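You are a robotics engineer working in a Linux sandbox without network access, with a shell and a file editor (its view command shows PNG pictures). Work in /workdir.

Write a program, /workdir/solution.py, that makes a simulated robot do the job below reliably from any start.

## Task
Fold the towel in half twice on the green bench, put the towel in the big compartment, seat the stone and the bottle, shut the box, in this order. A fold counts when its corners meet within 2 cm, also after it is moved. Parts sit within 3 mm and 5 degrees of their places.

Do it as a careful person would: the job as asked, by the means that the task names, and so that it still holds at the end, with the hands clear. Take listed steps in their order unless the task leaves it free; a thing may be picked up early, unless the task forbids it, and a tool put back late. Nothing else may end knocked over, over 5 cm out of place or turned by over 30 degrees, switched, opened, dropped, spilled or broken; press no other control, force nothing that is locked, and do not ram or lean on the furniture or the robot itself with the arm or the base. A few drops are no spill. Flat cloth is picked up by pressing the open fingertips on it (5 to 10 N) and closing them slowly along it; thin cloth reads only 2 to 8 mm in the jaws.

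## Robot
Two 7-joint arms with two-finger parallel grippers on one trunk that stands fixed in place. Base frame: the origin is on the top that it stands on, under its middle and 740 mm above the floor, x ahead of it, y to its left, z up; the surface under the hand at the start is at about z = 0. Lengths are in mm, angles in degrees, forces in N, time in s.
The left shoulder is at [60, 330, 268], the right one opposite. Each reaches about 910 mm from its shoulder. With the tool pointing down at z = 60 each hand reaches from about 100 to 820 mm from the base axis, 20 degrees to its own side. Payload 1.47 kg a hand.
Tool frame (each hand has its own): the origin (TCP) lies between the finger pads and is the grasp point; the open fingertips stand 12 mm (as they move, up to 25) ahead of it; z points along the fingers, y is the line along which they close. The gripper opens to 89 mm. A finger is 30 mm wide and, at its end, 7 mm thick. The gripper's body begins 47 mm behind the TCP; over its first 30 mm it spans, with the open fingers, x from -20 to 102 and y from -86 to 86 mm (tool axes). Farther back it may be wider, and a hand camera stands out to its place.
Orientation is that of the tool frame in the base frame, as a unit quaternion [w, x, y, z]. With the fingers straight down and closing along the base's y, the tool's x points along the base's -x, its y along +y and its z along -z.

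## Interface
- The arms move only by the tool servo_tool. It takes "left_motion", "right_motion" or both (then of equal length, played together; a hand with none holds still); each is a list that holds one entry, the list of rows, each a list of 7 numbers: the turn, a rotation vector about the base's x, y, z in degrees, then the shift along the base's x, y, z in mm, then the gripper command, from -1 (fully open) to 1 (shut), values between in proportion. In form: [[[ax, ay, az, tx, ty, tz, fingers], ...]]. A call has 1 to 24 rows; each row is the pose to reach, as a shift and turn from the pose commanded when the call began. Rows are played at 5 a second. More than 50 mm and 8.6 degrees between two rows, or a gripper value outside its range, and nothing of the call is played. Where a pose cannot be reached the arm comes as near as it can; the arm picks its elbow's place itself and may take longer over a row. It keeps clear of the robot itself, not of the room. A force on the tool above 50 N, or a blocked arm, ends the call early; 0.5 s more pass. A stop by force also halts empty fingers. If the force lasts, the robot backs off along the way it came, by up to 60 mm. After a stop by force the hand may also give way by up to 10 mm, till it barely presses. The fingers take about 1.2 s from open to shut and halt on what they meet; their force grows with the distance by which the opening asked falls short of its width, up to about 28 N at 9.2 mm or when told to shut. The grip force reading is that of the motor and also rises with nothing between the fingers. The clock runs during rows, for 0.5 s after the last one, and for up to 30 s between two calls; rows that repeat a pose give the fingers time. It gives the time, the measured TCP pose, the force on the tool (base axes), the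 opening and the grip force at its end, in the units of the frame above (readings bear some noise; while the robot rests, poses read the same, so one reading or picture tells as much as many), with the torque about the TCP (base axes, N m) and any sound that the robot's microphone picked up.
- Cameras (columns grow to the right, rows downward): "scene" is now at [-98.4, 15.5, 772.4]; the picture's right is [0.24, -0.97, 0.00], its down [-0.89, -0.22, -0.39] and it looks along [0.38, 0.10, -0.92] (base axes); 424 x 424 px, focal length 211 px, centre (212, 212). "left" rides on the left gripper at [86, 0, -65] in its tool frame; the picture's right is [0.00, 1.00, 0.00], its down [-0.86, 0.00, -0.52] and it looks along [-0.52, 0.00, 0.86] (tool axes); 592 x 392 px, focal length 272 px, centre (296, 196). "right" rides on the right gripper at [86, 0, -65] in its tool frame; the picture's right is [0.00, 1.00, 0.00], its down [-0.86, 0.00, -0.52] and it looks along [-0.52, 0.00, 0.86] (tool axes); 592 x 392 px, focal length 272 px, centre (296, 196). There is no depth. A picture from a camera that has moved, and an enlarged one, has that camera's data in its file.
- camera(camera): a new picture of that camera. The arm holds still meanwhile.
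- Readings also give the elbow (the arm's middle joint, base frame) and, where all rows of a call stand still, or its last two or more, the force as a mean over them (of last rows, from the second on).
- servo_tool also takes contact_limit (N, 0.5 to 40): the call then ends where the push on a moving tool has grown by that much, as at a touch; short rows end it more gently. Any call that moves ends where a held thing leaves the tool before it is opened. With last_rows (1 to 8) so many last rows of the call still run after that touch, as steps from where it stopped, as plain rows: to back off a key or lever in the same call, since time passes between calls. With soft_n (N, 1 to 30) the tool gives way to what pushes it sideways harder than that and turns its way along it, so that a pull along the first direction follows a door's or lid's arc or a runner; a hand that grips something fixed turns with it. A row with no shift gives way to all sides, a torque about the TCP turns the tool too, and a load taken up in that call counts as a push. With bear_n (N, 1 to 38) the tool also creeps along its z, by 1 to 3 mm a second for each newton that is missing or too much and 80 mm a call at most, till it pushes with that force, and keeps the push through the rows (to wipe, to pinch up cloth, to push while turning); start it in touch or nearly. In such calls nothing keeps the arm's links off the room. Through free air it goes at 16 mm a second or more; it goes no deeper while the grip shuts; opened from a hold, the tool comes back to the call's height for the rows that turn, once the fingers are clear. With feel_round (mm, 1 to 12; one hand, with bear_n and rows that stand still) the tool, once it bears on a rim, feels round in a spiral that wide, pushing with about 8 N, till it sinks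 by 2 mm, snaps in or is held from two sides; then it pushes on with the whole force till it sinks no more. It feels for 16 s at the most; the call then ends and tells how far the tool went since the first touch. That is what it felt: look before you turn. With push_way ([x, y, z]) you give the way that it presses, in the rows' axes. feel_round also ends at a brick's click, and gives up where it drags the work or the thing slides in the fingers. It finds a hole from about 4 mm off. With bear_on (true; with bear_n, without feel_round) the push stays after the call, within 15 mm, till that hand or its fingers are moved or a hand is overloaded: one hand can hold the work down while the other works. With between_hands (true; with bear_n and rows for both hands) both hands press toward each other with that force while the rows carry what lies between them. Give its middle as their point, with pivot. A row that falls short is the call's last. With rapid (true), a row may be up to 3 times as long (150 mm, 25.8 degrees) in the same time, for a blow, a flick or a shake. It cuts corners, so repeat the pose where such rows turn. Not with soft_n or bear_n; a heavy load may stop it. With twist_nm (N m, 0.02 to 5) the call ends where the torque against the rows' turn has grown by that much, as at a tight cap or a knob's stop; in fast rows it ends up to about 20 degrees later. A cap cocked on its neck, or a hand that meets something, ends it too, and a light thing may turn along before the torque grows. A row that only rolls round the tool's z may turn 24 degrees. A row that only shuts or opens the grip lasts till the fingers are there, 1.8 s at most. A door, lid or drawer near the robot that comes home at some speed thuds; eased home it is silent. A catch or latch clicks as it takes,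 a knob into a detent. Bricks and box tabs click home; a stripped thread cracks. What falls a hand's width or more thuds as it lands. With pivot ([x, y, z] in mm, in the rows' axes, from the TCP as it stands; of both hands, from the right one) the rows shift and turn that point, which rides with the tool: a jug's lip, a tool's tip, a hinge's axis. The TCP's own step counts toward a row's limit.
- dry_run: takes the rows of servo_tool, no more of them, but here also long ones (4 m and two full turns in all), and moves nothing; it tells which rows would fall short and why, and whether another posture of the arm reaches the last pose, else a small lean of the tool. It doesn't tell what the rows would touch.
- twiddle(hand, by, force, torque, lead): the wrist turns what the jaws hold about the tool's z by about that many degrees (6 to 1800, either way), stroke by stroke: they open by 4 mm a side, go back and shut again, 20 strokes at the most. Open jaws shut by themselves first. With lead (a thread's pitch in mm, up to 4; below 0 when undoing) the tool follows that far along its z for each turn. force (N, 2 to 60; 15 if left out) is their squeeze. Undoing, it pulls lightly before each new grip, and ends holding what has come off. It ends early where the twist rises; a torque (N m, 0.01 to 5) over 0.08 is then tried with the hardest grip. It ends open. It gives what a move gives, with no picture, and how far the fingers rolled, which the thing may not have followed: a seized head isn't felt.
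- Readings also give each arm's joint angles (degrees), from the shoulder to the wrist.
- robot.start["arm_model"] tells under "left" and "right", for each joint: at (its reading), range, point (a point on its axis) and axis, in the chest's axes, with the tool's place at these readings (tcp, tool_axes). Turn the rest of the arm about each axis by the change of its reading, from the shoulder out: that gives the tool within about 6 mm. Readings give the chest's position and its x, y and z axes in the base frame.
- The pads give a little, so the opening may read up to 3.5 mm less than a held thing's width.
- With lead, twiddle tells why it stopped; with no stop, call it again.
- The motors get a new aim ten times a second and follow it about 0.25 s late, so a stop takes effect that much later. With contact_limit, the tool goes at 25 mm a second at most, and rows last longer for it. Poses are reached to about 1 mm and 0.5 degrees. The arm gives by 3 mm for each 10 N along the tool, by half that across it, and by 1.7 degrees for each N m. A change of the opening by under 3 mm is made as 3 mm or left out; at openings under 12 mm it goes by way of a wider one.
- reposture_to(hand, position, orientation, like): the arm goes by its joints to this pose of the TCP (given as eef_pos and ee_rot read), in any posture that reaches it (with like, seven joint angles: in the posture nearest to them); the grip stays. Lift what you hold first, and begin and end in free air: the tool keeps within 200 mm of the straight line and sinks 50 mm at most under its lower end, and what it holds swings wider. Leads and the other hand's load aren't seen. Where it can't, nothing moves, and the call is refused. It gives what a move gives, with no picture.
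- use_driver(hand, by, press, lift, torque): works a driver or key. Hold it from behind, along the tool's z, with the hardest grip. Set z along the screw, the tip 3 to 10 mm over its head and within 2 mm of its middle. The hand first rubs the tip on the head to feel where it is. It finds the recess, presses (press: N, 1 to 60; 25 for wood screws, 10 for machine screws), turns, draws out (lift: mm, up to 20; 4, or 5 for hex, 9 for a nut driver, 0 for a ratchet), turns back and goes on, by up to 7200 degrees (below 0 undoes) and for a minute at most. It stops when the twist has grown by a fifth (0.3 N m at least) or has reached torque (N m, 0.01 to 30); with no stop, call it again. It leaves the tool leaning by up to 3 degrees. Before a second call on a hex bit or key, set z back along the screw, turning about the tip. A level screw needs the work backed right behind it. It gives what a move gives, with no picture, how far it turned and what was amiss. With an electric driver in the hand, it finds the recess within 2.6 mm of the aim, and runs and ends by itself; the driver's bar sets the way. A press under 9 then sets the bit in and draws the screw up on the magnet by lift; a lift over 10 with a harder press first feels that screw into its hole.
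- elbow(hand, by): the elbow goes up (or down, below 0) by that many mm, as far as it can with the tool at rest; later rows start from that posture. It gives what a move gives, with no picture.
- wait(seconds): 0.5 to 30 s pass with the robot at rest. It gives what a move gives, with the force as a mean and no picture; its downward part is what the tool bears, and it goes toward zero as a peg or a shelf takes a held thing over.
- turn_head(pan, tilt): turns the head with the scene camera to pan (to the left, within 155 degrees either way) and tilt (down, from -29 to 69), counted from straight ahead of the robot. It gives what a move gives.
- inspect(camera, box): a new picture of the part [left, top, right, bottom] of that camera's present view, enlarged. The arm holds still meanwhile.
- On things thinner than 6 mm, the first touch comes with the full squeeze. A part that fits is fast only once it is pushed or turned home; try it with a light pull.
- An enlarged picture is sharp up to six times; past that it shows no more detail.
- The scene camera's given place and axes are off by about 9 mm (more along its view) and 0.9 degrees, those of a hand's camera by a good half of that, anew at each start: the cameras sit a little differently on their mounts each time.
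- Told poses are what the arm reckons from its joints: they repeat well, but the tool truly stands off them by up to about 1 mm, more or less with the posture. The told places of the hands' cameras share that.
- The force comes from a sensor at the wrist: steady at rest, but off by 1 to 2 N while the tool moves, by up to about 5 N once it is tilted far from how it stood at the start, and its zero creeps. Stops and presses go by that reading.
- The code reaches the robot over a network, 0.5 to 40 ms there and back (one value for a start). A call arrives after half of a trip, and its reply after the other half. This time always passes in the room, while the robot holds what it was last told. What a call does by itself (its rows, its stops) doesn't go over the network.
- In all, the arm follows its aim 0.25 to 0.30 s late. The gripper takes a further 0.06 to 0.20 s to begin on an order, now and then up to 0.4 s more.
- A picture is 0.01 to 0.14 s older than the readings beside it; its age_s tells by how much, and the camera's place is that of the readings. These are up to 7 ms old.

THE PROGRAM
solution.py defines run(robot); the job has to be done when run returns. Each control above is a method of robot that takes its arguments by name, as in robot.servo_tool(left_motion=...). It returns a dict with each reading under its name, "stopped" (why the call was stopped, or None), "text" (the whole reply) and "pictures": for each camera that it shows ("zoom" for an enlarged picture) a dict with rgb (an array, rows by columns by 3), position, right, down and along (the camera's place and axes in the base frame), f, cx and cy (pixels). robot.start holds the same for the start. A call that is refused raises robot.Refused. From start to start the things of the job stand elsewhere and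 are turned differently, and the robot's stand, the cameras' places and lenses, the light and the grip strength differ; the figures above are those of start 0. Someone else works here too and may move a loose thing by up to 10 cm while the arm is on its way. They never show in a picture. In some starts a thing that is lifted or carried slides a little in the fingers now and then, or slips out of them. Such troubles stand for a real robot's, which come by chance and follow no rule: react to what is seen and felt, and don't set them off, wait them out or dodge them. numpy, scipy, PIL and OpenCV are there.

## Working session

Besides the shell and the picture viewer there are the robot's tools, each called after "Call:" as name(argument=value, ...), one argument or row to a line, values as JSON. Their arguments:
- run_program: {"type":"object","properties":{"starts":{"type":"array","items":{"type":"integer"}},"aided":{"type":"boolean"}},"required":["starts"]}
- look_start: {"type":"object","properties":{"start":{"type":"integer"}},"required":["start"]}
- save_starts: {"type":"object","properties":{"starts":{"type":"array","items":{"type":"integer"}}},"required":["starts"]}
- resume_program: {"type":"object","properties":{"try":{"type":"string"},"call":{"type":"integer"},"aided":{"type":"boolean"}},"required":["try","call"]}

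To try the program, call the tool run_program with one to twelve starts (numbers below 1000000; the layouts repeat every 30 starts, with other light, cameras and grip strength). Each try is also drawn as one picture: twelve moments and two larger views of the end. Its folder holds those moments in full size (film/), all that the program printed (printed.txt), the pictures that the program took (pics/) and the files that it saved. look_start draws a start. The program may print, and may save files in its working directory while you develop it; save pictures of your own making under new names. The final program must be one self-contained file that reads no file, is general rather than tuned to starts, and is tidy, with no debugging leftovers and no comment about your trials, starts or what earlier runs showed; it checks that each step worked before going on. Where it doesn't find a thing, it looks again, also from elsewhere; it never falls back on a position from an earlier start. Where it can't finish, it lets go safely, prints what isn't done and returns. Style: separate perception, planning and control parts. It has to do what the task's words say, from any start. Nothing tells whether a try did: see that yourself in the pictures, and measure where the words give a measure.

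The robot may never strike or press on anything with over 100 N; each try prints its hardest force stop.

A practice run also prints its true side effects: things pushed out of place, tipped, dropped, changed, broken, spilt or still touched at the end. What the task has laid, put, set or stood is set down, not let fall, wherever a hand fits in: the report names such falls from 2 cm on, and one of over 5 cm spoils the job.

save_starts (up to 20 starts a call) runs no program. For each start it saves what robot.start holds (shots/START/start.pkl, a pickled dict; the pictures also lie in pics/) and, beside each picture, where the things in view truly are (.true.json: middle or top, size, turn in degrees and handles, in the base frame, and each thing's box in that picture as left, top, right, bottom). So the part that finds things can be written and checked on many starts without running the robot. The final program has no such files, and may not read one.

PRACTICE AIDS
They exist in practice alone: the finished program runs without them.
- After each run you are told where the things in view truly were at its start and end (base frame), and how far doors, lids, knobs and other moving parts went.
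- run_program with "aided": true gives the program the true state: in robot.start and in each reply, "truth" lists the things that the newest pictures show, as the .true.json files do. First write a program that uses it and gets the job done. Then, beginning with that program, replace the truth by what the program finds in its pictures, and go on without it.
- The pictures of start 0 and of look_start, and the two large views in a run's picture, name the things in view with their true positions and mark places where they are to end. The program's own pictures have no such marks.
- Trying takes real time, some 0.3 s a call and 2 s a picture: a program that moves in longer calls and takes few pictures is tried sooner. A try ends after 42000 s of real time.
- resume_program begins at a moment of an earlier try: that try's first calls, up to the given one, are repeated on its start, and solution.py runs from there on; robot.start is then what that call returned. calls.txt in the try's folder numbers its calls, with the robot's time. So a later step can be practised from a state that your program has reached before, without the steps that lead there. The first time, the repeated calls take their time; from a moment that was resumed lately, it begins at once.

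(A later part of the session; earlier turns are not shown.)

View /workdir/dev/m.png

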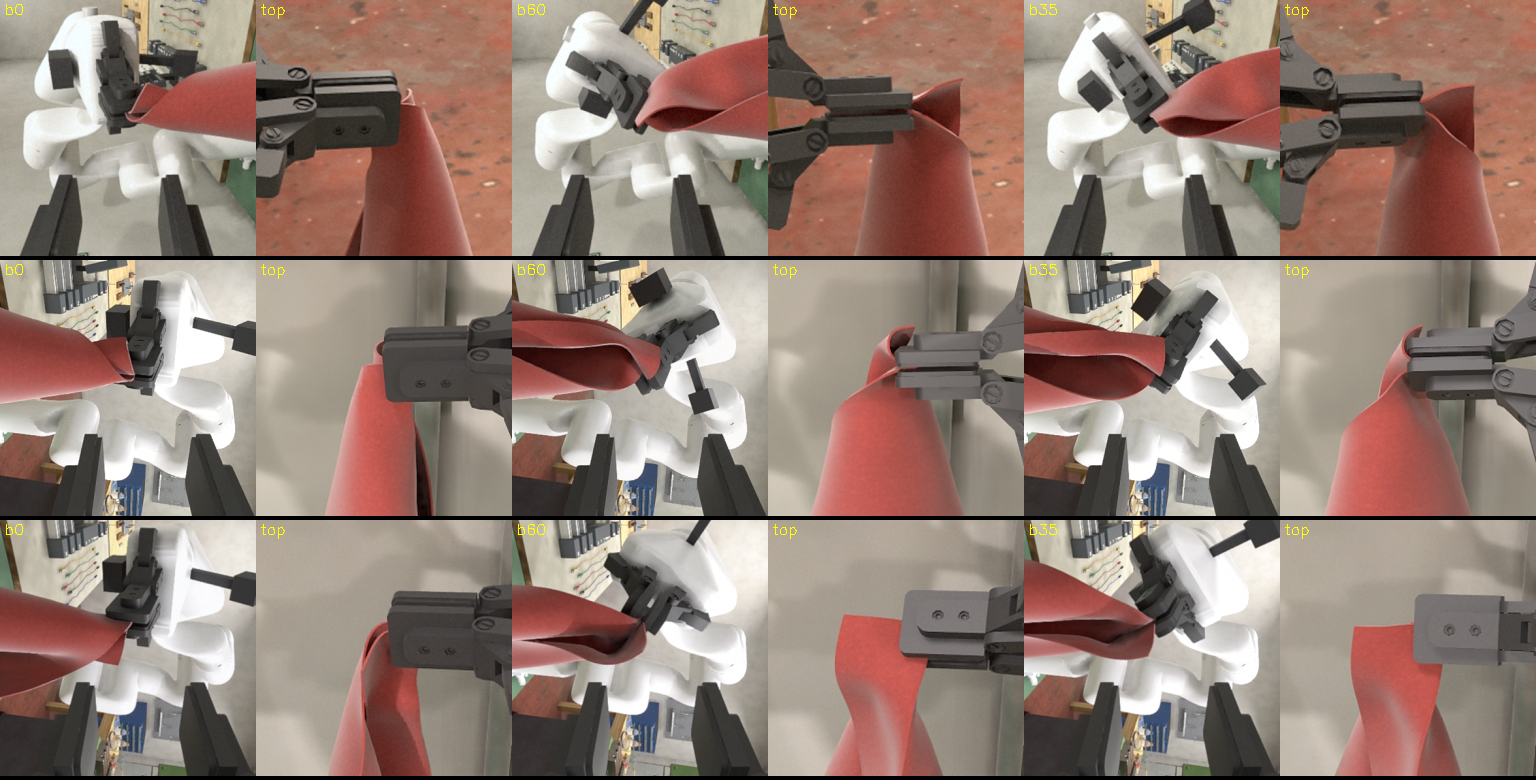

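```bash
cd /workdir && python3 - <<'E'
import sys; sys.path.insert(0,'dev')
from ed import *
between('g_strokes.py','''    The runner offers the corner''','''    top: np.ndarray''','''    The runner offers the corner with the pinched hem on top, so that it stands out from the fingertips as a flap,
    and banked, so that the rest of the hem falls clear of it. The flap is on the far side if `flap` is 1, else
    on the robot's; `roll` is the turn of the wrist that brings the hem on top.
    """
''')
between('g_strokes.py','''    def offering(self''','''    def running(self''','''    def offering(self, out, lean=85.0):
        return self.pose(self.runner, out, 20.0, lean, self.roll + self.flap * BANK)

    def taking(self, away, slant=20.0):
        """The holder's pads on the corner of a flap that stands off the runner's line by `slant`, or `away` from it."""
        axes = self.pose(self.runner, 0.0, 20.0, 85.0, self.flap * BANK).axes @ turn(0, 180 + SIDES[self.runner] * self.flap * slant)
        return Pose(self.top - 20 * UP - (FLAP_LENGTH - CORNER_DEPTH + away + tip_length(3.0)) * axes[:, 2], axes)

    def holding(self):
        return self.pose(self.holder, 0.0, 0.0, 20.0)

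''')
sub('g_strokes.py','(TWIST + 90 * (self.flap - 1)) *','TWIST *')
sub('g_strokes.py','PINCH_ROOM, PINCH_INSET, CORNER_DEPTH = 50.0, 3.0, 21.0','PINCH_ROOM, PINCH_INSET, FLAP_LENGTH, CORNER_DEPTH = 50.0, 3.0, 30.0, 20.0')
sub('g_strokes.py','TWIST = 90.0','TWIST, BANK = 90.0, 40.0')
between('i_unfurl.py','''        place.travel(runner, meeting.offering(0.0))''','''        peek("around"''','''        place.travel(runner, meeting.offering(0.0, 25.0))
        self._move({runner: meeting.offering(0.0)})
        self._check_grip(runner)
        arms.grip({holder: 36.0})
        place.travel(holder, meeting.taking(90.0))
        peek("offer", meeting)
        self._move({holder: meeting.taking(0.0)}, 15.0)
''')
E
cat > dev/e62.py <<'E'
def run(robot):
    n = robot.start['time']
    path = min(CASES, key=lambda c: abs(float([l for l in open('/workdir/runs/' + c[:-8] + 'calls.txt') if l.startswith(str(int(c[-7:-4])) + ' ')][0].split()[1]) - n))
    place, d = restore(robot, path); m = Meeting(**d['meeting']); arms = place.arms; r, h = m.runner, m.holder
    place.eyes.look('scene')
    place.travel(h, m.taking(90))
    for lean in (25, 85):
        arms.move({r: m.offering(0, lean)}, settle=4, lenient=True)
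        snap(h, [166, 60, 426, 320], f'b{lean}'); scene_at(m.top - [0, 0, 40], 60, 'top')
        t = arms.pose(r); K = KK(); i = norm(K - t.point).argmin(); print(lean, (t.inward(K[i]) - [0, 0, 24.5]).round())
    arms.move({h: m.taking(30)}, 15., settle=1, lenient=True); snap(h, [186, 110, 406, 330], 'near')
    arms.move({h: m.taking(0)}, 15., settle=1, lenient=True); snap(h, [186, 110, 406, 330], 'around'); print(arms.pose(h).inward(KK()[i]) - [0, 0, 24.5])
NCOL = 6
CASES = ['167_start34/s074.pkl', '167_start67/s076.pkl', '167_start30/s068.pkl']
E
sh dev/b.sh dev/e62.py;  python3 dev/build.py; cat > dev/t1.py <<'E'
from air import *
I=lambda x:int(np.nan_to_num(x,nan=-99))
for r in HANDS[:1]:
  for flap in (1,-1):
    for top in ((390,0),(390,90),(340,30),(340,0),(340,-90),(390,-45),(390,-120)):
        m=Meeting(np.r_[top,480.],r,flap); h=m.holder; o=[]
        for roll in (0,-180):
          for lean in (25,85):
            m.roll=roll; q=upright_posture(r,m.offering(0,lean)); o+=[I(mg(r,q)),I(q[6]),',']
        for p in (m.taking(90),m.taking(0),m.holding()):
            qq=upright_posture(h,p); o+=['|',I(mg(h,qq)),I(qq[6])]
        print(flap,top,*o)
E
cd dev && python3 t1.py; grep -n "def room_gap" -A14 ../src/e_arm.py | tail -8; sed -n '1,26p;88,101p' ../src/e_arm.py; cat ../src/f_route.py | sed -n 30,99p
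```

```text
1 (390, 0) 118 96 , 59 149 , 118 -83 , 59 -30 , | 72 -150 | 75 -149 | 86 -52
1 (390, 90) 90 107 , 52 150 , 90 -72 , 52 -29 , | 80 -148 | 79 -148 | 51 -43
1 (340, 30) 84 95 , 9 146 , 84 -84 , 9 -33 , | 76 -149 | 79 -148 | 99 -44
1 (340, 0) 96 91 , 19 146 , 96 -88 , 19 -33 , | 73 -150 | 74 -148 | 110 -48
1 (340, -90) 109 82 , 63 150 , 109 -97 , 63 -29 , | 59 -155 | 68 -152 | 77 -59
1 (390, -45) 103 91 , 74 150 , 103 -88 , 75 -29 , | 68 -152 | 71 -151 | 99 -57
1 (390, -120) 71 84 , 67 152 , 71 -95 , 111 -27 , | 59 -155 | 63 -153 | 98 -67
-1 (390, 0) 118 16 , 59 69 , 33 -163 , 59 -110 , | -30 -57 | 10 -62 | 86 -52
-1 (390, 90) 90 27 , 52 70 , 66 -152 , 52 -109 , | -6 -58 | 62 -69 | 51 -43
-1 (340, 30) 84 15 , 9 66 , 31 -164 , 9 -113 , | -73 -49 | -1 -60 | 99 -44
-1 (340, 0) 96 11 , 19 66 , 20 -168 , 19 -113 , | -72 -51 | -25 -57 | 110 -48
-1 (340, -90) 109 2 , 63 70 , -6 -177 , 63 -109 , | -22 -60 | -52 -56 | 77 -59
-1 (390, -45) 103 11 , 75 70 , 19 -168 , 75 -109 , | -23 -59 | -5 -61 | 99 -57
-1 (390, -120) 71 4 , 111 72 , -2 -175 , 111 -107 , | 18 -66 | -5 -62 | 98 -67
116-        chosen = SPHERE_JOINTS >= 5 if own else SPHERE_JOINTS >= 0
117-        offsets = spheres[..., chosen, :] - foot
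118-        along = (offsets @ rod / (rod @ rod)).clip(0, 1)[..., None]
119-        gaps.append((norm(offsets - along * rod) - radius - SPHERE_RADII[chosen]).min(-1))
120-    return np.nan_to_num(np.min(gaps, axis=0), nan=-99.0)
121-
122-
123-def reach_slack(joints):


# ======================================================================================
# Planning: the arms and the room
# ======================================================================================

JOINT_SIGNS = {"left": np.array([-1, 1, -1, 1, -1, 1, -1]), "right": np.ones(7)}
JOINT_LOW = np.array([-175, -116, -175, -3, -175, -95, -175])
JOINT_HIGH = np.array([175, 118, 175, 181, 175, 178, 175])
LINKS = np.array([[0, 0, 0], [0, 0, 0], [52.5, 0, 293], [-77.5, 0, 342.5], [0, 0, 0], [-76, 0, 97], [0, 0, 150]])
# Spheres round the links: joint, place in that joint's axes, radius.
ARM_SPHERES = [(1, (0, 55, 0), 55), (1, (0, -55, 0), 55), (1, (0, 0, 100), 80), (1, (0, 0, 200), 58),
               (2, (52, 50, 293), 50), (2, (52, -50, 293), 50), (2, (15, 0, 260), 58),
               (3, (-77, 0, 60), 58), (3, (-77, 0, 150), 48), (3, (-77, 0, 240), 55),
               (5, (0, 35, 0), 44), (5, (0, -35, 0), 44), (5, (-76, 0, 0), 42), (5, (-76, 0, 60), 42),
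               (6, (0, 14, 30), 40), (6, (0, -14, 30), 40), (6, (0, 25, 76), 29), (6, (0, -25, 76), 29),
               (6, (-86, 0, 85), 22), (6, (42, 0, 53), 22), (6, (0, 0, 125), 20), (6, (0, 0, 158), 17)]
SPHERE_JOINTS = np.array([sphere[0] for sphere in ARM_SPHERES])
SPHERE_PLACES = np.array([sphere[1] for sphere in ARM_SPHERES], float)
SPHERE_RADII = np.array([sphere[2] for sphere in ARM_SPHERES], float)
WRIST_SPHERES = slice(9, 16)
# The fixed parts of the robot, as upright or leaning rods: foot, head, radius.
POSTS = [((60, 330, 0), (60, 330, 268), 50), ((60, -330, 0), (60, -330, 268), 50),
         ((0, 0, 0), (0, 0, 30), 46), ((0, 0, 60), (-162, 0, 730), 24)]


            axes = np.array([frames[index][:, 2 - index % 2] for index in range(7)])
            jacobian = np.vstack([np.cross(axes, tool.point - origins).T / 1000, axes.T])
            error = np.r_[(pose.point - tool.point) / 1000, np.radians(turn_vector(pose.axes @ tool.axes.T))]
            step = jacobian.T @ np.linalg.solve(jacobian @ jacobian.T + 1e-5 * np.eye(6), error)
            joints = joints + np.degrees(step.clip(-0.3, 0.3))
        reached = norm(arm_chain(hand, joints)[2].point - pose.point) < 3.0
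        postures.append(joints if reached else joints * np.nan)
    return np.array(postures)


def joint_slack(joints):
    return np.nan_to_num(np.minimum(joints - JOINT_LOW, JOINT_HIGH - joints).min(-1), nan=-90.0)


def posture_gap(hand, joints, room, other_joints, opening=FULL_OPENING, load=None):
    """Least distance of a travelling arm from everything; `load` has points of a held thing, in tool axes."""
    tool = arm_chain(hand, joints)[2]
    prisms = [*room.prisms.values(), *FEET, disc((0, 0), 2000.0, HULLS["box"][:, 2].max())]
    gaps = [room_gap(hand, joints, room.walls), things_gap(tool, gripper_points(opening), prisms),
            arms_gap({hand: joints, other(hand): other_joints})]
    if load is not None:
        walls = [Rect(point - 500 * normal, heading(normal), (1000, 4000), 2000.0) for point, normal in room.walls]
        gaps.append(things_gap(tool, load, prisms + walls + [disc((-30, 0), 50, 500)]))
        points = tool.point[..., None, :] + load[::2] @ np.swapaxes(tool.axes, -1, -2)
        for arm, posture, last in ((hand, joints, 3), (other(hand), other_joints, 6)):
            distances = norm(points[..., None, :] - arm_spheres(arm, posture)[..., None, SPHERE_JOINTS <= last, :])
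            gaps.append((distances - SPHERE_RADII[SPHERE_JOINTS <= last]).min((-1, -2)))
    return np.min(gaps, axis=0)


def posture_margin(hand, joints, room, opening=FULL_OPENING):
    """How far a posture is from those that the robot cannot or will not take beside the resting other arm."""
    spheres = arm_spheres(hand, joints)[..., WRIST_SPHERES, :]
    margins = [3 * (joint_slack(joints) - 3), reach_slack(joints), room_gap(hand, joints, room.walls) - 13,
               things_gap(arm_chain(hand, joints)[2], gripper_points(opening), FEET[2:4]) - 21,
               arms_gap({hand: joints, other(hand): resting_posture(other(hand))}) - 32, 3 * (joints[..., 5] - 6)]
    for prism in [*room.prisms.values(), disc((0, 0), 2000.0)]:
        gaps = np.maximum(prism.distance(spheres), spheres[..., 2] - prism.height) - SPHERE_RADII[WRIST_SPHERES]
        margins.append(3 * gaps.min(-1))
    margins += [3 * (np.abs(joints - posture).max(-1) - 12) for arm, posture in room.refused if arm == hand]
    return np.nan_to_num(np.min(margins, axis=0), nan=-99.0)


def tucked_posture(hand, swing, radius, height, wrist):
    point = at_height(SHOULDER[hand][:2] + radius * direction(swing), height)
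    joints = upright_posture(hand, Pose(point, tool_axes(swing + 180)))
    joints[[0, 6]] = swing, wrist
    return joints


def leg_is_plain(hand, postures):
    """Whether the tool stays so near its straight line that the arm takes this leg as it is."""
    points = arm_chain(hand, postures)[2].point
    line = points[-1] - points[0]
    along = ((points - points[0]) @ line / max(line @ line, 1.0)).clip(0, 1)[:, None]
    sag = min(points[0, 2], points[-1, 2]) - points[:, 2].min()
    return norm(points - points[0] - along * line).max() < 160.0 and sag < 35.0


def find_route(hand, start, goal, gap_of, room):
    """Postures to pass on the way to `goal` so that `gap_of` stays wide, or None."""
    wanted = min(35.0, gap_of(start) - 3.0, gap_of(goal) - 3.0)
    routes = [[]]
    for parts in ([0.5], [0.0], [1.0], [0.0, 1.0], [0.25, 0.75], [0.0, 0.5, 1.0], [0.0, 0.33, 0.67, 1.0]):
        for radius, height in itertools.product((430, 340, 260, 210), (180, 300, 420)):
            between = [start + (goal - start) * part for part in parts]
            routes.append([tucked_posture(hand, joints[0], radius, height, joints[6]) for joints in between])
    routes = [[start, *route, goal] for route in routes]
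    best, best_gap = None, min(8.0, wanted)
    for route in sorted(routes, key=lambda route: (np.abs(np.diff(route, axis=0)).max(1) + 35).sum()):
        legs = [np.linspace(a, b, int(np.abs(b - a)[:6].max() / 3 + abs(b[6] - a[6]) / 12) + 3)
                for a, b in zip(route, route[1:])]
        gap = gap_of(np.concatenate(legs)).min()
        if gap > best_gap - 1e-6 and all(leg_is_plain(hand, leg) for leg in legs) and all(
                posture_margin(hand, posture, room) > 0 for posture in route[1:-1]):
            best, best_gap = route[1:], gap
            if gap >= wanted:
                break
    return best


def resting_posture(hand):
    side = 1 if hand == "left" else -1
    return tucked_posture(hand, side * 55.0, 320.0, 260.0, 0.0)
```

Call:
resume_program(
  try="167_start67",
  call=76,
  aided=true,
)

```text
start 67: the program ran to its end; ended at 145 s after 13 calls; force stops 0; side effects: shop towel is still touched; picture: runs/171_start67/film.png
truly, at the start (base frame, mm): towel middle [245.0, 151.0, 14.0], its own corners [[224.0, 144.0, 1.0], [199.0, 108.0, 24.0], [198.0, 90.0, 19.0], [312.0, 257.0, 1.0]], 29% lying open; green bench top [304.0, 104.0, 0.0], turned -94.0 degrees; big compartment top [284.0, -271.0, 6.0], turned -39.0 degrees; cleaning kit box middle [303.0, -247.0, 31.0], turned -39.0 degrees; oilstone middle [70.0, 151.0, 13.0], turned 37.0 degrees; kit box lid middle [407.0, 464.0, 20.0], turned -141.0 degrees
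truly, at the end (base frame, mm): towel middle [397.0, 28.0, 268.0], its own corners [[415.0, 53.0, 232.0], [357.0, -14.0, 74.0], [401.0, 62.0, 168.0], [400.0, 58.0, 469.0]], 16% lying open; green bench top [304.0, 104.0, 0.0], turned -94.0 degrees; big compartment top [284.0, -271.0, 6.0], turned -39.0 degrees; cleaning kit box middle [303.0, -247.0, 31.0], turned -39.0 degrees; oilstone middle [70.0, 151.0, 13.0], turned 37.0 degrees; dropper bottle middle [163.0, 443.0, 23.0], turned 67.0 degrees; kit box lid middle [407.0, 464.0, 20.0], turned -141.0 degrees
25 [ 1. 19. 25.]
85 [ 1. 14. 27.]
[  1.9  -4.9 -20.7]
```

Call:
resume_program(
  try="167_start30",
  call=68,
  aided=true,
)

```text
start 30: the program ran to its end; ended at 128 s after 13 calls; force stops 0; side effects: shop towel is still touched; picture: runs/172_start30/film.png
truly, at the start (base frame, mm): towel middle [200.0, 112.0, 16.0], its own corners [[180.0, 106.0, 1.0], [164.0, 37.0, 12.0], [151.0, 84.0, 24.0], [236.0, 231.0, 1.0]], 26% lying open; green bench top [274.0, 112.0, 0.0], turned -90.0 degrees; big compartment top [255.0, -162.0, 6.0], turned -37.0 degrees; cleaning kit box middle [273.0, -138.0, 31.0], turned -37.0 degrees; oilstone middle [38.0, 120.0, 13.0], turned 157.0 degrees; dropper bottle middle [71.0, 542.0, 23.0], turned 163.0 degrees; kit box lid middle [284.0, 424.0, 20.0], turned -29.0 degrees
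truly, at the end (base frame, mm): towel middle [389.0, 93.0, 267.0], its own corners [[372.0, 97.0, 165.0], [407.0, 91.0, 73.0], [433.0, 77.0, 231.0], [383.0, 119.0, 464.0]], 14% lying open; green bench top [274.0, 112.0, 0.0], turned -90.0 degrees; big compartment top [255.0, -162.0, 6.0], turned -37.0 degrees; cleaning kit box middle [273.0, -138.0, 31.0], turned -37.0 degrees; oilstone middle [38.0, 120.0, 13.0], turned 157.0 degrees; dropper bottle middle [71.0, 542.0, 23.0], turned 163.0 degrees; kit box lid middle [284.0, 424.0, 20.0], turned -29.0 degrees
25 [ 1.  1. 30.]
85 [  1. -10.  29.]
[  0.8  -0.6 -20.2]
```

```bash
cd /workdir && python3 dev/cs.py 171_start67 172_start30
```

```text
(no output)
```

View /workdir/dev/m.png

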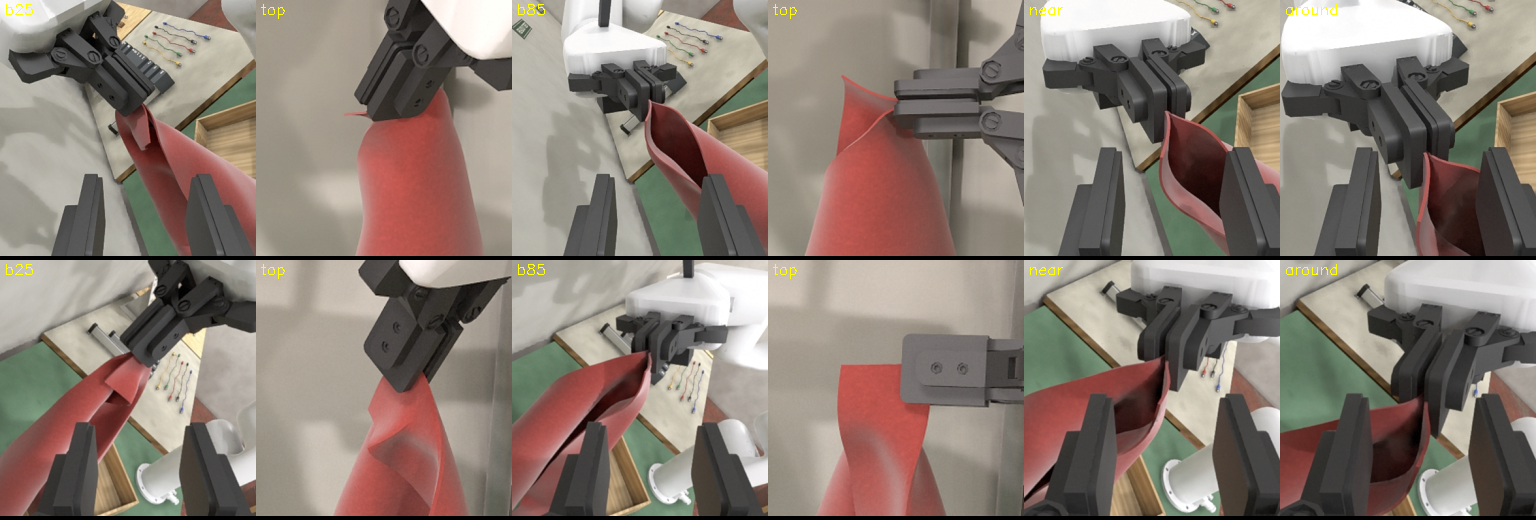

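```bash
cd /workdir && python3 - <<'E'
import sys; sys.path.insert(0,'dev')
from ed import *
between('g_strokes.py','''        self.frames, self.stations = {}, {}''','''    @staticmethod
    def _sheets''','''        self.frames, self.stations, self.meetings = {}, {}, {}

    def _meeting(self, pinch, jaw):
        """Where the hands meet after a pinch: with room for the arms, and over a clear part of the bench."""
        if (pinch, jaw) not in self.meetings:
            tops = np.array(list(itertools.product((345.0, 370.0, 395.0, 420.0), range(-100, 101, 40), [480.0])))
            meetings = [Meeting.after(pinch, jaw, top) for top in tops]
            costs = [tightness(meeting.margin(self.room) / 1.5) for meeting in meetings] - self.room.clearance(tops[:, :2]).clip(max=120) / 60
            self.meetings[pinch, jaw] = meetings[costs.argmin()]
        return self.meetings[pinch, jaw]

''')
sub('g_strokes.py','Meeting.after(hold.stroke, stance[0], self.top)','self._meeting(hold.stroke, *stance)')
sub('g_strokes.py','''    def hangs(self):''','''    def margin(self, room):
        poses = {self.runner: (self.offering(0.0, 25.0), self.offering(0.0), self.offering(90.0), self.running(130.0, 45.0), self.running(70.0, 260.0)),
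                 self.holder: (self.taking(90.0), self.taking(0.0), self.holding())}
        postures = {hand: np.array([upright_posture(hand, pose) for pose in poses[hand]]) for hand in HANDS}
        return np.min([(room_gap(hand, joints, room.walls), 3 * joint_slack(joints), reach_slack(joints)) for hand in HANDS for joints in postures[hand]])

    def hangs(self):''')
sub('dev/tail.py',"note('STOP', k, out['stopped'])","note('STOP', k, out['stopped'].split(';')[0], *[p.arms.joints(h).round() if 0 else np.array(out[h + '_joint angles']) * JOINT_SIGNS[h] for h in HANDS if 'left the tool' not in out['stopped']])")
E
python3 dev/build.py; cd dev; cat > t1.py <<'E'
from air import *
for f in ('167_start36','167_start30','167_start32'):
    room,things=room_of(sorted(glob.glob(f'../runs/{f}/s*.pkl'))[0][8:]); P=StrokePlanner(room,things['box']); print(room.walls)
    for way in (3,-3):
        for h in HANDS:
            print([(m.top[:2].tolist(),m.flap,int(m.margin(room))) for m in [P._meeting(Stroke('pinch',(way,),0),Jaw(h,s)) for s in (1,-1)]],end=' ')
    print()
room,things=room_of(sorted(glob.glob(f'../runs/167_start36/s*.pkl'))[0][8:])
j=Jaw('right',-1); q=upright_posture('right',j.pose(np.r_[placed(np.array([348.,-312,38]),60,-80),400,0])); m=Meeting(np.array([390.,-90,480]),'right',-1,-180.)
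g=upright_posture('right',m.pose('right',0,20,85,-180)); gap=lambda t: posture_gap('right',t,room,resting_posture('left'),3.)
R=find_route('right',q,g,gap,room); print(q,np.array(R),[gap(r) for r in R],[arm_chain('right',r)[2].point for r in R])
E
python3 t1.py; ls ../runs/167_start36/film; python3 -c "
import cv2; im=cv2.imread('../runs/167_start36/film.png'); print(im.shape); h=im.shape[0]; cv2.imwrite('m.png',im[int(h*.58):])"
```

```text
[(array([-128.62, -239.74]), array([0.99, 0.1 ]))]
[([345.0, -100.0], -1, -87), ([345.0, -100.0], -1, -87)] [([420.0, 100.0], 1, 41), ([420.0, 100.0], 1, 41)] [([420.0, -100.0], 1, 64), ([420.0, -100.0], 1, 64)] [([420.0, 100.0], -1, 41), ([420.0, -60.0], -1, 35)] 
[(array([611.31, 108.07]), array([-1.,  0.]))]
[([370.0, 100.0], -1, 56), ([370.0, 100.0], -1, 56)] [([395.0, 100.0], 1, 62), ([395.0, 100.0], 1, 62)] [([370.0, 100.0], 1, 56), ([370.0, 100.0], 1, 56)] [([395.0, 100.0], -1, 78), ([345.0, -100.0], -1, 61)] 
[(array([-206.08, -182.81]), array([ 1.  , -0.01]))]
[([420.0, 20.0], -1, 46), ([420.0, -60.0], -1, 60)] [([345.0, -100.0], 1, 67), ([345.0, -100.0], 1, 64)] [([345.0, -100.0], 1, 57), ([345.0, -100.0], 1, 57)] [([395.0, -100.0], -1, 44), ([395.0, -100.0], -1, 44)] 
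[ -1.21 -15.14  -0.   100.16   0.    94.98  50.79] [[ -6.21 -27.43  -0.   137.12  83.18  94.14  69.79]] [np.float64(16.315254915366367)] [array([ 389.99, -114.39,  462.13])]
00_0s.png
01_7s.png
02_21s.png
03_35s.png
04_43s.png
05_55s.png
06_64s.png
07_69s.png
08_80s.png
09_100s.png
10_119s.png
11_122s.png
(1000, 1280, 3)
```

View /workdir/dev/m.png

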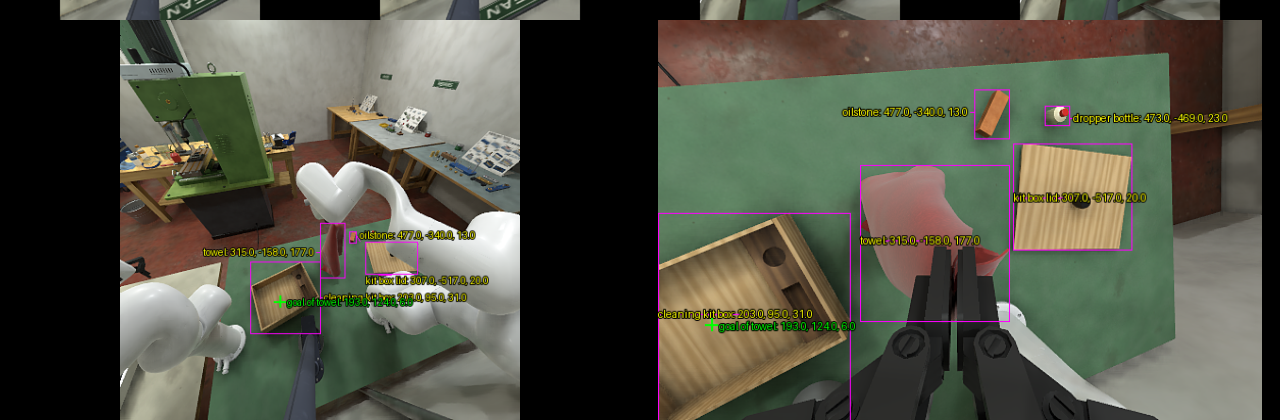

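```bash
cd /workdir && python3 - <<'E'
import sys; sys.path.insert(0,'dev')
from ed import *
sub('g_strokes.py','''    roll: float = 0.0

    @classmethod
    def after(cls, pinch, jaw, top):
        return cls(top, jaw.hand, -pinch.side * SIDES[jaw.hand], -180.0 * (pinch.side == jaw.side))
''','''    roll: float
    swing: float

    @classmethod
    def after(cls, pinch, jaw, top, swing):
        return cls(np.array(top), jaw.hand, -pinch.side * SIDES[jaw.hand], -180.0 * (pinch.side == jaw.side), swing)
''')
sub('g_strokes.py','`roll` is the turn of the wrist that brings the hem on top.','`roll` is the turn of the wrist that brings the hem on top, `swing` that of both hands about the vertical.')
between('g_strokes.py','''    def pose(self, hand, out''','''    def holding(self''','''    def pose(self, hand, out, down, lean, roll=0.0, swing=0.0):
        """A hand with its fingertips out to its own side and down from the top, and its wrist leaning to that side."""
        bearing = 90 * SIDES[hand] + swing
        axes = tool_axes(bearing, lean) @ turn(2, SIDES[hand] * roll)
        return Pose(self.top + at_height(out * direction(bearing), -down) - tip_length(3.0) * axes[:, 2], axes)

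    def offering(self, out, lean=85.0):
        return self.pose(self.runner, out, 20.0, lean, self.roll + self.flap * BANK, self.swing)

    def taking(self, away):
        """The holder with its pads on the corner of the flap, or `away` from it."""
        axes = self.offering(0.0).axes @ turn(2, self.roll) @ turn(0, 180 + SIDES[self.runner] * self.flap * FLAP_SLANT)
        return Pose(self.top - 20 * UP - (FLAP_LENGTH - CORNER_DEPTH + away + tip_length(3.0)) * axes[:, 2], axes)

''')
sub('g_strokes.py','TWIST, BANK = 90.0, 40.0','TWIST, BANK, FLAP_SLANT = 90.0, 40.0, 23.0')
between('g_strokes.py','''            tops = np.array(list(itertools.product((345.0''','''    @staticmethod
    def _sheets''','''            meetings = [Meeting.after(pinch, jaw, (x, y, 480.0), swing)
                        for x, y, swing in itertools.product((350, 385, 420), range(-120, 121, 60), (0.0, 14.0, -14.0))]
            self.meetings[pinch, jaw] = min(meetings, key=lambda meeting: tightness(meeting.margin(self.room) / 1.5)
                                            - min(self.room.clearance(meeting.top[:2]), 120) / 60)
        return self.meetings[pinch, jaw]

''')
between('h_control.py','''    def go(self, hand, joints''','''    def rise(''','''    def _route(self, hand, joints, load=None):
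        arms = self.arms
        room = self.room.without(load.name) if load else self.room
        points = arms.pose(hand).inward(load.skin) if load else None

        def gap_of(postures):
            return posture_gap(hand, postures, room, arms.joints(other(hand)), arms.width(hand), points)

        route = find_route(hand, arms.joints(hand), joints, gap_of, room)
        if route is None:
            arms.refused.append((hand, joints))
            raise Trouble(f"no clear way for the {hand} arm")
        return route

    def go(self, hand, joints, load=None):
        if np.abs(joints - self.arms.joints(hand)).max() > 1.0:
            for posture in self._route(hand, joints, load):
                self.arms.reposture(hand, posture)

    @staticmethod
    def _posture(hand, pose):
        joints = upright_posture(hand, pose)
        if joint_slack(joints) < 0:
            raise Trouble(f"the {hand} arm cannot take that pose")
        return joints

    def travel(self, hand, pose, load=None):
        self.go(hand, self._posture(hand, pose), load)

    def steer(self, hand, pose):
        """Like `travel`, but slowly and with the tool led all along its way."""
        route = [self.arms.joints(hand), *self._route(hand, self._posture(hand, pose))]
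        way = np.concatenate([np.linspace(start, goal, int(norm(goal - start) / 7) + 2)[1:] for start, goal in zip(route, route[1:])])
        self.arms.play({hand: [arm_chain(hand, joints)[2] for joints in way] + [pose] * 2}, lenient=True)

''')
sub('i_unfurl.py','place.travel(runner','place.steer(runner'); sub('i_unfurl.py','place.travel(holder','place.steer(holder')
E
python3 dev/build.py; cd dev; sed -i '/^room,things=room_of(sorted(glob.glob(f.\.\.\/runs\/167_start36/,$d; s/m.flap,int/m.flap,m.swing,int/' t1.py; time python3 t1.py; cd ..; sh dev/b.sh dev/cloth.py dev/e60.py
```

```text
[(array([-128.62, -239.74]), array([0.99, 0.1 ]))]
[([420.0, 120.0], -1, 14.0, 22), ([420.0, -120.0], -1, 14.0, 30)] [([420.0, -60.0], 1, 14.0, 49), ([420.0, -60.0], 1, 14.0, 49)] [([420.0, -120.0], 1, 0.0, 55), ([420.0, -120.0], 1, 14.0, 62)] [([420.0, 120.0], -1, 0.0, 36), ([420.0, -60.0], -1, 0.0, 27)] 
[(array([611.31, 108.07]), array([-1.,  0.]))]
[([350.0, 120.0], -1, 0.0, 55), ([350.0, 120.0], -1, 0.0, 55)] [([350.0, 120.0], 1, 14.0, 68), ([350.0, 120.0], 1, 14.0, 68)] [([350.0, 120.0], 1, 0.0, 55), ([350.0, 120.0], 1, 0.0, 55)] [([350.0, 120.0], -1, 0.0, 86), ([420.0, 60.0], -1, 14.0, 60)] 
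[(array([-206.08, -182.81]), array([ 1.  , -0.01]))]
[([350.0, 120.0], -1, 0.0, 55), ([385.0, -120.0], -1, 14.0, 61)] [([350.0, -120.0], 1, 0.0, 55), ([350.0, -120.0], 1, 0.0, 55)] [([350.0, -120.0], 1, -14.0, 67), ([350.0, -120.0], 1, -14.0, 67)] [([350.0, -120.0], -1, 0.0, 47), ([350.0, -120.0], -1, 0.0, 47)] 
real	0m10.115s
user	0m9.970s
sys	0m0.112s
```

Call:
run_program(
  starts=[30,32,33,34,36,37,60,62,63,64,66,67],
  aided=true,
)

```text
start 30: the program ran to its end; ended at 158 s after 99 calls; force stops 0; side effects: shop towel is still touched; picture: runs/173_start30/film.png
truly, at the start (base frame, mm): towel middle [200.0, 112.0, 16.0], its own corners [[180.0, 106.0, 1.0], [164.0, 37.0, 12.0], [151.0, 84.0, 24.0], [236.0, 231.0, 1.0]], 26% lying open; green bench top [274.0, 112.0, 0.0], turned -90.0 degrees; big compartment top [255.0, -162.0, 6.0], turned -37.0 degrees; cleaning kit box middle [273.0, -138.0, 31.0], turned -37.0 degrees; oilstone middle [38.0, 120.0, 13.0], turned 157.0 degrees; dropper bottle middle [71.0, 542.0, 23.0], turned 163.0 degrees; kit box lid middle [284.0, 424.0, 20.0], turned -29.0 degrees
truly, at the end (base frame, mm): towel middle [348.0, 150.0, 268.0], its own corners [[375.0, 127.0, 215.0], [297.0, 186.0, 71.0], [350.0, 48.0, 198.0], [350.0, 132.0, 494.0]], 14% lying open; green bench top [274.0, 112.0, 0.0], turned -90.0 degrees; big compartment top [255.0, -162.0, 6.0], turned -37.0 degrees; cleaning kit box middle [273.0, -138.0, 31.0], turned -37.0 degrees; oilstone middle [38.0, 120.0, 13.0], turned 157.0 degrees; dropper bottle middle [71.0, 542.0, 23.0], turned 163.0 degrees; kit box lid middle [284.0, 424.0, 20.0], turned -29.0 degrees
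OK|430|7|min

start 32: the program ran to its end; ended at 201 s after 124 calls; force stops 0; side effects: shop towel is still touched; picture: runs/173_start32/film.png
truly, at the start (base frame, mm): towel middle [263.0, -210.0, 16.0], its own corners [[285.0, -199.0, 1.0], [306.0, -176.0, 23.0], [284.0, -136.0, 14.0], [218.0, -295.0, 1.0]], 28% lying open; green bench top [126.0, -187.0, 0.0], turned 89.0 degrees; big compartment top [328.0, 191.0, 6.0], turned 164.0 degrees; cleaning kit box middle [320.0, 162.0, 31.0], turned 164.0 degrees; oilstone middle [425.0, -170.0, 13.0], turned -143.0 degrees; dropper bottle middle [346.0, -352.0, 23.0], turned -98.0 degrees; kit box lid middle [41.0, -532.0, 20.0], turned 89.0 degrees
truly, at the end (base frame, mm): towel middle [350.0, -147.0, 268.0], its own corners [[342.0, -110.0, 222.0], [365.0, -212.0, 70.0], [348.0, -21.0, 204.0], [350.0, -128.0, 494.0]], 17% lying open; green bench top [126.0, -187.0, 0.0], turned 89.0 degrees; big compartment top [328.0, 191.0, 6.0], turned 164.0 degrees; cleaning kit box middle [320.0, 162.0, 31.0], turned 164.0 degrees; dropper bottle middle [346.0, -352.0, 23.0], turned -98.0 degrees; kit box lid middle [41.0, -532.0, 20.0], turned 89.0 degrees
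shift|OK|433|8|min

start 33: the program ran to its end; ended at 225 s after 137 calls; force stops 0; side effects: shop towel is still touched; picture: runs/173_start33/film.png
truly, at the start (base frame, mm): towel middle [317.0, -187.0, 16.0], its own corners [[339.0, -185.0, 1.0], [356.0, -121.0, 7.0], [337.0, -122.0, 7.0], [261.0, -284.0, 1.0]], 29% lying open; green bench top [196.0, -212.0, 0.0], turned 95.0 degrees; big compartment top [252.0, 51.0, 6.0], turned -15.0 degrees; cleaning kit box middle [260.0, 81.0, 31.0], turned -15.0 degrees; oilstone middle [355.0, -324.0, 13.0], turned -89.0 degrees; dropper bottle middle [453.0, -502.0, 23.0], turned -139.0 degrees; kit box lid middle [170.0, -620.0, 20.0], turned -135.0 degrees
truly, at the end (base frame, mm): towel middle [423.0, -148.0, 268.0], its own corners [[413.0, -117.0, 217.0], [448.0, -196.0, 71.0], [420.0, -52.0, 197.0], [420.0, -130.0, 495.0]], 15% lying open; green bench top [196.0, -212.0, 0.0], turned 95.0 degrees; big compartment top [252.0, 51.0, 6.0], turned -15.0 degrees; cleaning kit box middle [260.0, 81.0, 31.0], turned -15.0 degrees; oilstone middle [355.0, -324.0, 13.0], turned -89.0 degrees; dropper bottle middle [453.0, -502.0, 23.0], turned -139.0 degrees; kit box lid middle [170.0, -620.0, 20.0], turned -135.0 degrees
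shift|OK|430|9|min

start 34: the program ran to its end; ended at 207 s after 108 calls; force stops 0; side effects: shop towel is still touched; picture: runs/173_start34/film.png
truly, at the start (base frame, mm): towel middle [258.0, -100.0, 17.0], its own corners [[274.0, -101.0, 1.0], [311.0, -44.0, 6.0], [302.0, -35.0, 6.0], [199.0, -192.0, 1.0]], 26% lying open; green bench top [172.0, -148.0, 0.0], turned 93.0 degrees; big compartment top [274.0, 177.0, 6.0], turned -132.0 degrees; cleaning kit box middle [297.0, 156.0, 31.0], turned -132.0 degrees; oilstone middle [435.0, -209.0, 13.0], turned 27.0 degrees; dropper bottle middle [230.0, -328.0, 23.0], turned -27.0 degrees; kit box lid middle [255.0, -597.0, 20.0], turned 80.0 degrees
truly, at the end (base frame, mm): towel middle [385.0, -146.0, 259.0], its own corners [[367.0, -113.0, 207.0], [419.0, -184.0, 58.0], [326.0, -148.0, 188.0], [385.0, -129.0, 485.0]], 15% lying open; green bench top [172.0, -148.0, 0.0], turned 93.0 degrees; big compartment top [274.0, 177.0, 6.0], turned -132.0 degrees; cleaning kit box middle [297.0, 156.0, 31.0], turned -132.0 degrees; oilstone middle [435.0, -209.0, 13.0], turned 27.0 degrees; dropper bottle middle [230.0, -328.0, 23.0], turned -27.0 degrees; kit box lid middle [255.0, -597.0, 20.0], turned 80.0 degrees
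!hem of T could not be foll|432|9|min

start 36: the program ran to its end; ended at 177 s after 107 calls; force stops 0; side effects: shop towel is still touched; picture: runs/173_start36/film.png
truly, at the start (base frame, mm): towel middle [362.0, -228.0, 15.0], its own corners [[379.0, -208.0, 1.0], [401.0, -161.0, 12.0], [402.0, -211.0, 26.0], [313.0, -344.0, 1.0]], 28% lying open; green bench top [199.0, -209.0, 0.0], turned 96.0 degrees; big compartment top [193.0, 124.0, 6.0], turned -162.0 degrees; cleaning kit box middle [203.0, 95.0, 31.0], turned -162.0 degrees; oilstone middle [477.0, -340.0, 13.0], turned -31.0 degrees; dropper bottle middle [473.0, -469.0, 23.0], turned -20.0 degrees; kit box lid middle [307.0, -517.0, 20.0], turned 172.0 degrees
truly, at the end (base frame, mm): towel middle [416.0, -28.0, 278.0], its own corners [[419.0, -101.0, 196.0], [364.0, -7.0, 82.0], [429.0, -52.0, 226.0], [420.0, -56.0, 500.0]], 15% lying open; green bench top [199.0, -209.0, 0.0], turned 96.0 degrees; big compartment top [193.0, 124.0, 6.0], turned -162.0 degrees; cleaning kit box middle [203.0, 95.0, 31.0], turned -162.0 degrees; oilstone middle [477.0, -340.0, 13.0], turned -31.0 degrees; kit box lid middle [307.0, -517.0, 20.0], turned 172.0 degrees
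OK|425|8|min

start 37: the program ran to its end; ended at 164 s after 99 calls; force stops 0; side effects: shop towel is still touched; picture: runs/173_start37/film.png
truly, at the start (base frame, mm): towel middle [245.0, 151.0, 14.0], its own corners [[224.0, 144.0, 1.0], [199.0, 108.0, 24.0], [198.0, 90.0, 19.0], [312.0, 257.0, 1.0]], 29% lying open; green bench top [304.0, 104.0, 0.0], turned -94.0 degrees; big compartment top [284.0, -271.0, 6.0], turned -39.0 degrees; cleaning kit box middle [303.0, -247.0, 31.0], turned -39.0 degrees; oilstone middle [70.0, 151.0, 13.0], turned 37.0 degrees; kit box lid middle [407.0, 464.0, 20.0], turned -141.0 degrees
truly, at the end (base frame, mm): towel middle [419.0, 28.0, 270.0], its own corners [[431.0, 3.0, 220.0], [377.0, 76.0, 74.0], [450.0, -66.0, 197.0], [420.0, 4.0, 494.0]], 16% lying open; green bench top [304.0, 104.0, 0.0], turned -94.0 degrees; big compartment top [284.0, -271.0, 6.0], turned -39.0 degrees; cleaning kit box middle [303.0, -247.0, 31.0], turned -39.0 degrees; oilstone middle [70.0, 151.0, 13.0], turned 37.0 degrees; dropper bottle middle [163.0, 443.0, 23.0], turned 67.0 degrees; kit box lid middle [407.0, 464.0, 20.0], turned -141.0 degrees
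!out of reach|428|6|min

start 60: the program ran to its end; ended at 160 s after 103 calls; force stops 0; side effects: shop towel is still touched; picture: runs/173_start60/film.png
truly, at the start (base frame, mm): towel middle [200.0, 112.0, 16.0], its own corners [[180.0, 106.0, 1.0], [164.0, 37.0, 12.0], [151.0, 84.0, 24.0], [236.0, 231.0, 1.0]], 26% lying open; green bench top [274.0, 112.0, 0.0], turned -90.0 degrees; big compartment top [255.0, -162.0, 6.0], turned -37.0 degrees; cleaning kit box middle [273.0, -138.0, 31.0], turned -37.0 degrees; oilstone middle [38.0, 120.0, 13.0], turned 157.0 degrees; dropper bottle middle [71.0, 542.0, 23.0], turned 163.0 degrees; kit box lid middle [284.0, 424.0, 20.0], turned -29.0 degrees
truly, at the end (base frame, mm): towel middle [348.0, 148.0, 270.0], its own corners [[379.0, 126.0, 216.0], [295.0, 177.0, 73.0], [350.0, 50.0, 200.0], [350.0, 129.0, 496.0]], 14% lying open; green bench top [274.0, 112.0, 0.0], turned -90.0 degrees; big compartment top [255.0, -162.0, 6.0], turned -37.0 degrees; cleaning kit box middle [273.0, -138.0, 31.0], turned -37.0 degrees; oilstone middle [38.0, 120.0, 13.0], turned 157.0 degrees; dropper bottle middle [71.0, 542.0, 23.0], turned 163.0 degrees; kit box lid middle [284.0, 424.0, 20.0], turned -29.0 degrees
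OK|429|6|min

start 62: the program ran to its end; ended at 177 s after 104 calls; force stops 0; side effects: shop towel is still touched; picture: runs/173_start62/film.png
truly, at the start (base frame, mm): towel middle [263.0, -210.0, 16.0], its own corners [[285.0, -199.0, 1.0], [306.0, -176.0, 23.0], [284.0, -136.0, 14.0], [218.0, -295.0, 1.0]], 28% lying open; green bench top [126.0, -187.0, 0.0], turned 89.0 degrees; big compartment top [328.0, 191.0, 6.0], turned 164.0 degrees; cleaning kit box middle [320.0, 162.0, 31.0], turned 164.0 degrees; oilstone middle [425.0, -170.0, 13.0], turned -143.0 degrees; dropper bottle middle [346.0, -352.0, 23.0], turned -98.0 degrees; kit box lid middle [41.0, -532.0, 20.0], turned 89.0 degrees
truly, at the end (base frame, mm): towel middle [347.0, -127.0, 261.0], its own corners [[368.0, -135.0, 158.0], [345.0, -148.0, 68.0], [331.0, -107.0, 222.0], [345.0, -126.0, 456.0]], 14% lying open; green bench top [126.0, -187.0, 0.0], turned 89.0 degrees; big compartment top [328.0, 191.0, 6.0], turned 164.0 degrees; cleaning kit box middle [320.0, 162.0, 31.0], turned 164.0 degrees; dropper bottle middle [346.0, -352.0, 23.0], turned -98.0 degrees; kit box lid middle [41.0, -532.0, 20.0], turned 89.0 degrees
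shift|!corner of T was not caught|389|7|min

start 63: the program ran to its end; ended at 198 s after 125 calls; force stops 0; side effects: shop towel is still touched; picture: runs/173_start63/film.png
truly, at the start (base frame, mm): towel middle [317.0, -187.0, 16.0], its own corners [[339.0, -185.0, 1.0], [356.0, -121.0, 7.0], [337.0, -122.0, 7.0], [261.0, -284.0, 1.0]], 29% lying open; green bench top [196.0, -212.0, 0.0], turned 95.0 degrees; big compartment top [252.0, 51.0, 6.0], turned -15.0 degrees; cleaning kit box middle [260.0, 81.0, 31.0], turned -15.0 degrees; oilstone middle [355.0, -324.0, 13.0], turned -89.0 degrees; dropper bottle middle [453.0, -502.0, 23.0], turned -139.0 degrees; kit box lid middle [170.0, -620.0, 20.0], turned -135.0 degrees
truly, at the end (base frame, mm): towel middle [424.0, -147.0, 268.0], its own corners [[396.0, -119.0, 211.0], [470.0, -182.0, 71.0], [419.0, -52.0, 198.0], [421.0, -131.0, 495.0]], 15% lying open; green bench top [196.0, -212.0, 0.0], turned 95.0 degrees; big compartment top [252.0, 51.0, 6.0], turned -15.0 degrees; cleaning kit box middle [260.0, 81.0, 31.0], turned -15.0 degrees; oilstone middle [355.0, -324.0, 13.0], turned -89.0 degrees; dropper bottle middle [453.0, -502.0, 23.0], turned -139.0 degrees; kit box lid middle [170.0, -620.0, 20.0], turned -135.0 degrees
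shift|OK|430|8|min

start 64: the program ran to its end; ended at 170 s after 105 calls; force stops 0; side effects: shop towel is still touched; picture: runs/173_start64/film.png
truly, at the start (base frame, mm): towel middle [258.0, -100.0, 17.0], its own corners [[274.0, -101.0, 1.0], [311.0, -44.0, 6.0], [302.0, -35.0, 6.0], [199.0, -192.0, 1.0]], 26% lying open; green bench top [172.0, -148.0, 0.0], turned 93.0 degrees; big compartment top [274.0, 177.0, 6.0], turned -132.0 degrees; cleaning kit box middle [297.0, 156.0, 31.0], turned -132.0 degrees; oilstone middle [435.0, -209.0, 13.0], turned 27.0 degrees; dropper bottle middle [230.0, -328.0, 23.0], turned -27.0 degrees; kit box lid middle [255.0, -597.0, 20.0], turned 80.0 degrees
truly, at the end (base frame, mm): towel middle [387.0, -147.0, 270.0], its own corners [[375.0, -112.0, 217.0], [410.0, -199.0, 71.0], [384.0, -50.0, 197.0], [385.0, -127.0, 494.0]], 15% lying open; green bench top [172.0, -148.0, 0.0], turned 93.0 degrees; big compartment top [274.0, 177.0, 6.0], turned -132.0 degrees; cleaning kit box middle [297.0, 156.0, 31.0], turned -132.0 degrees; oilstone middle [435.0, -209.0, 13.0], turned 27.0 degrees; dropper bottle middle [230.0, -328.0, 23.0], turned -27.0 degrees; kit box lid middle [255.0, -597.0, 20.0], turned 80.0 degrees
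OK|430|7|min

start 66: the program ran to its end; ended at 191 s after 107 calls; force stops 0; side effects: shop towel is still touched; picture: runs/173_start66/film.png
truly, at the start (base frame, mm): towel middle [362.0, -228.0, 15.0], its own corners [[379.0, -208.0, 1.0], [401.0, -161.0, 12.0], [402.0, -211.0, 26.0], [313.0, -344.0, 1.0]], 28% lying open; green bench top [199.0, -209.0, 0.0], turned 96.0 degrees; big compartment top [193.0, 124.0, 6.0], turned -162.0 degrees; cleaning kit box middle [203.0, 95.0, 31.0], turned -162.0 degrees; oilstone middle [477.0, -340.0, 13.0], turned -31.0 degrees; dropper bottle middle [473.0, -469.0, 23.0], turned -20.0 degrees; kit box lid middle [307.0, -517.0, 20.0], turned 172.0 degrees
truly, at the end (base frame, mm): towel middle [421.0, -32.0, 279.0], its own corners [[418.0, -148.0, 209.0], [426.0, 31.0, 82.0], [416.0, -117.0, 240.0], [420.0, -57.0, 500.0]], 17% lying open; green bench top [199.0, -209.0, 0.0], turned 96.0 degrees; big compartment top [193.0, 124.0, 6.0], turned -162.0 degrees; cleaning kit box middle [203.0, 95.0, 31.0], turned -162.0 degrees; oilstone middle [477.0, -340.0, 13.0], turned -31.0 degrees; dropper bottle middle [473.0, -469.0, 23.0], turned -20.0 degrees; kit box lid middle [307.0, -517.0, 20.0], turned 172.0 degrees
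OK|427|9|min

start 67: the program ran to its end; ended at 222 s after 120 calls; force stops 0; side effects: shop towel is still touched; picture: runs/173_start67/film.png
truly, at the start (base frame, mm): towel middle [245.0, 151.0, 14.0], its own corners [[224.0, 144.0, 1.0], [199.0, 108.0, 24.0], [198.0, 90.0, 19.0], [312.0, 257.0, 1.0]], 29% lying open; green bench top [304.0, 104.0, 0.0], turned -94.0 degrees; big compartment top [284.0, -271.0, 6.0], turned -39.0 degrees; cleaning kit box middle [303.0, -247.0, 31.0], turned -39.0 degrees; oilstone middle [70.0, 151.0, 13.0], turned 37.0 degrees; kit box lid middle [407.0, 464.0, 20.0], turned -141.0 degrees
truly, at the end (base frame, mm): towel middle [351.0, 72.0, 252.0], its own corners [[323.0, 64.0, 176.0], [393.0, 107.0, 54.0], [341.0, 26.0, 199.0], [350.0, 56.0, 476.0]], 15% lying open; green bench top [304.0, 104.0, 0.0], turned -94.0 degrees; big compartment top [284.0, -271.0, 6.0], turned -39.0 degrees; cleaning kit box middle [303.0, -247.0, 31.0], turned -39.0 degrees; oilstone middle [70.0, 151.0, 13.0], turned 37.0 degrees; dropper bottle middle [163.0, 443.0, 23.0], turned 67.0 degrees; kit box lid middle [407.0, 464.0, 20.0], turned -141.0 degrees
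!hem of T could not be foll|427|10|min
```

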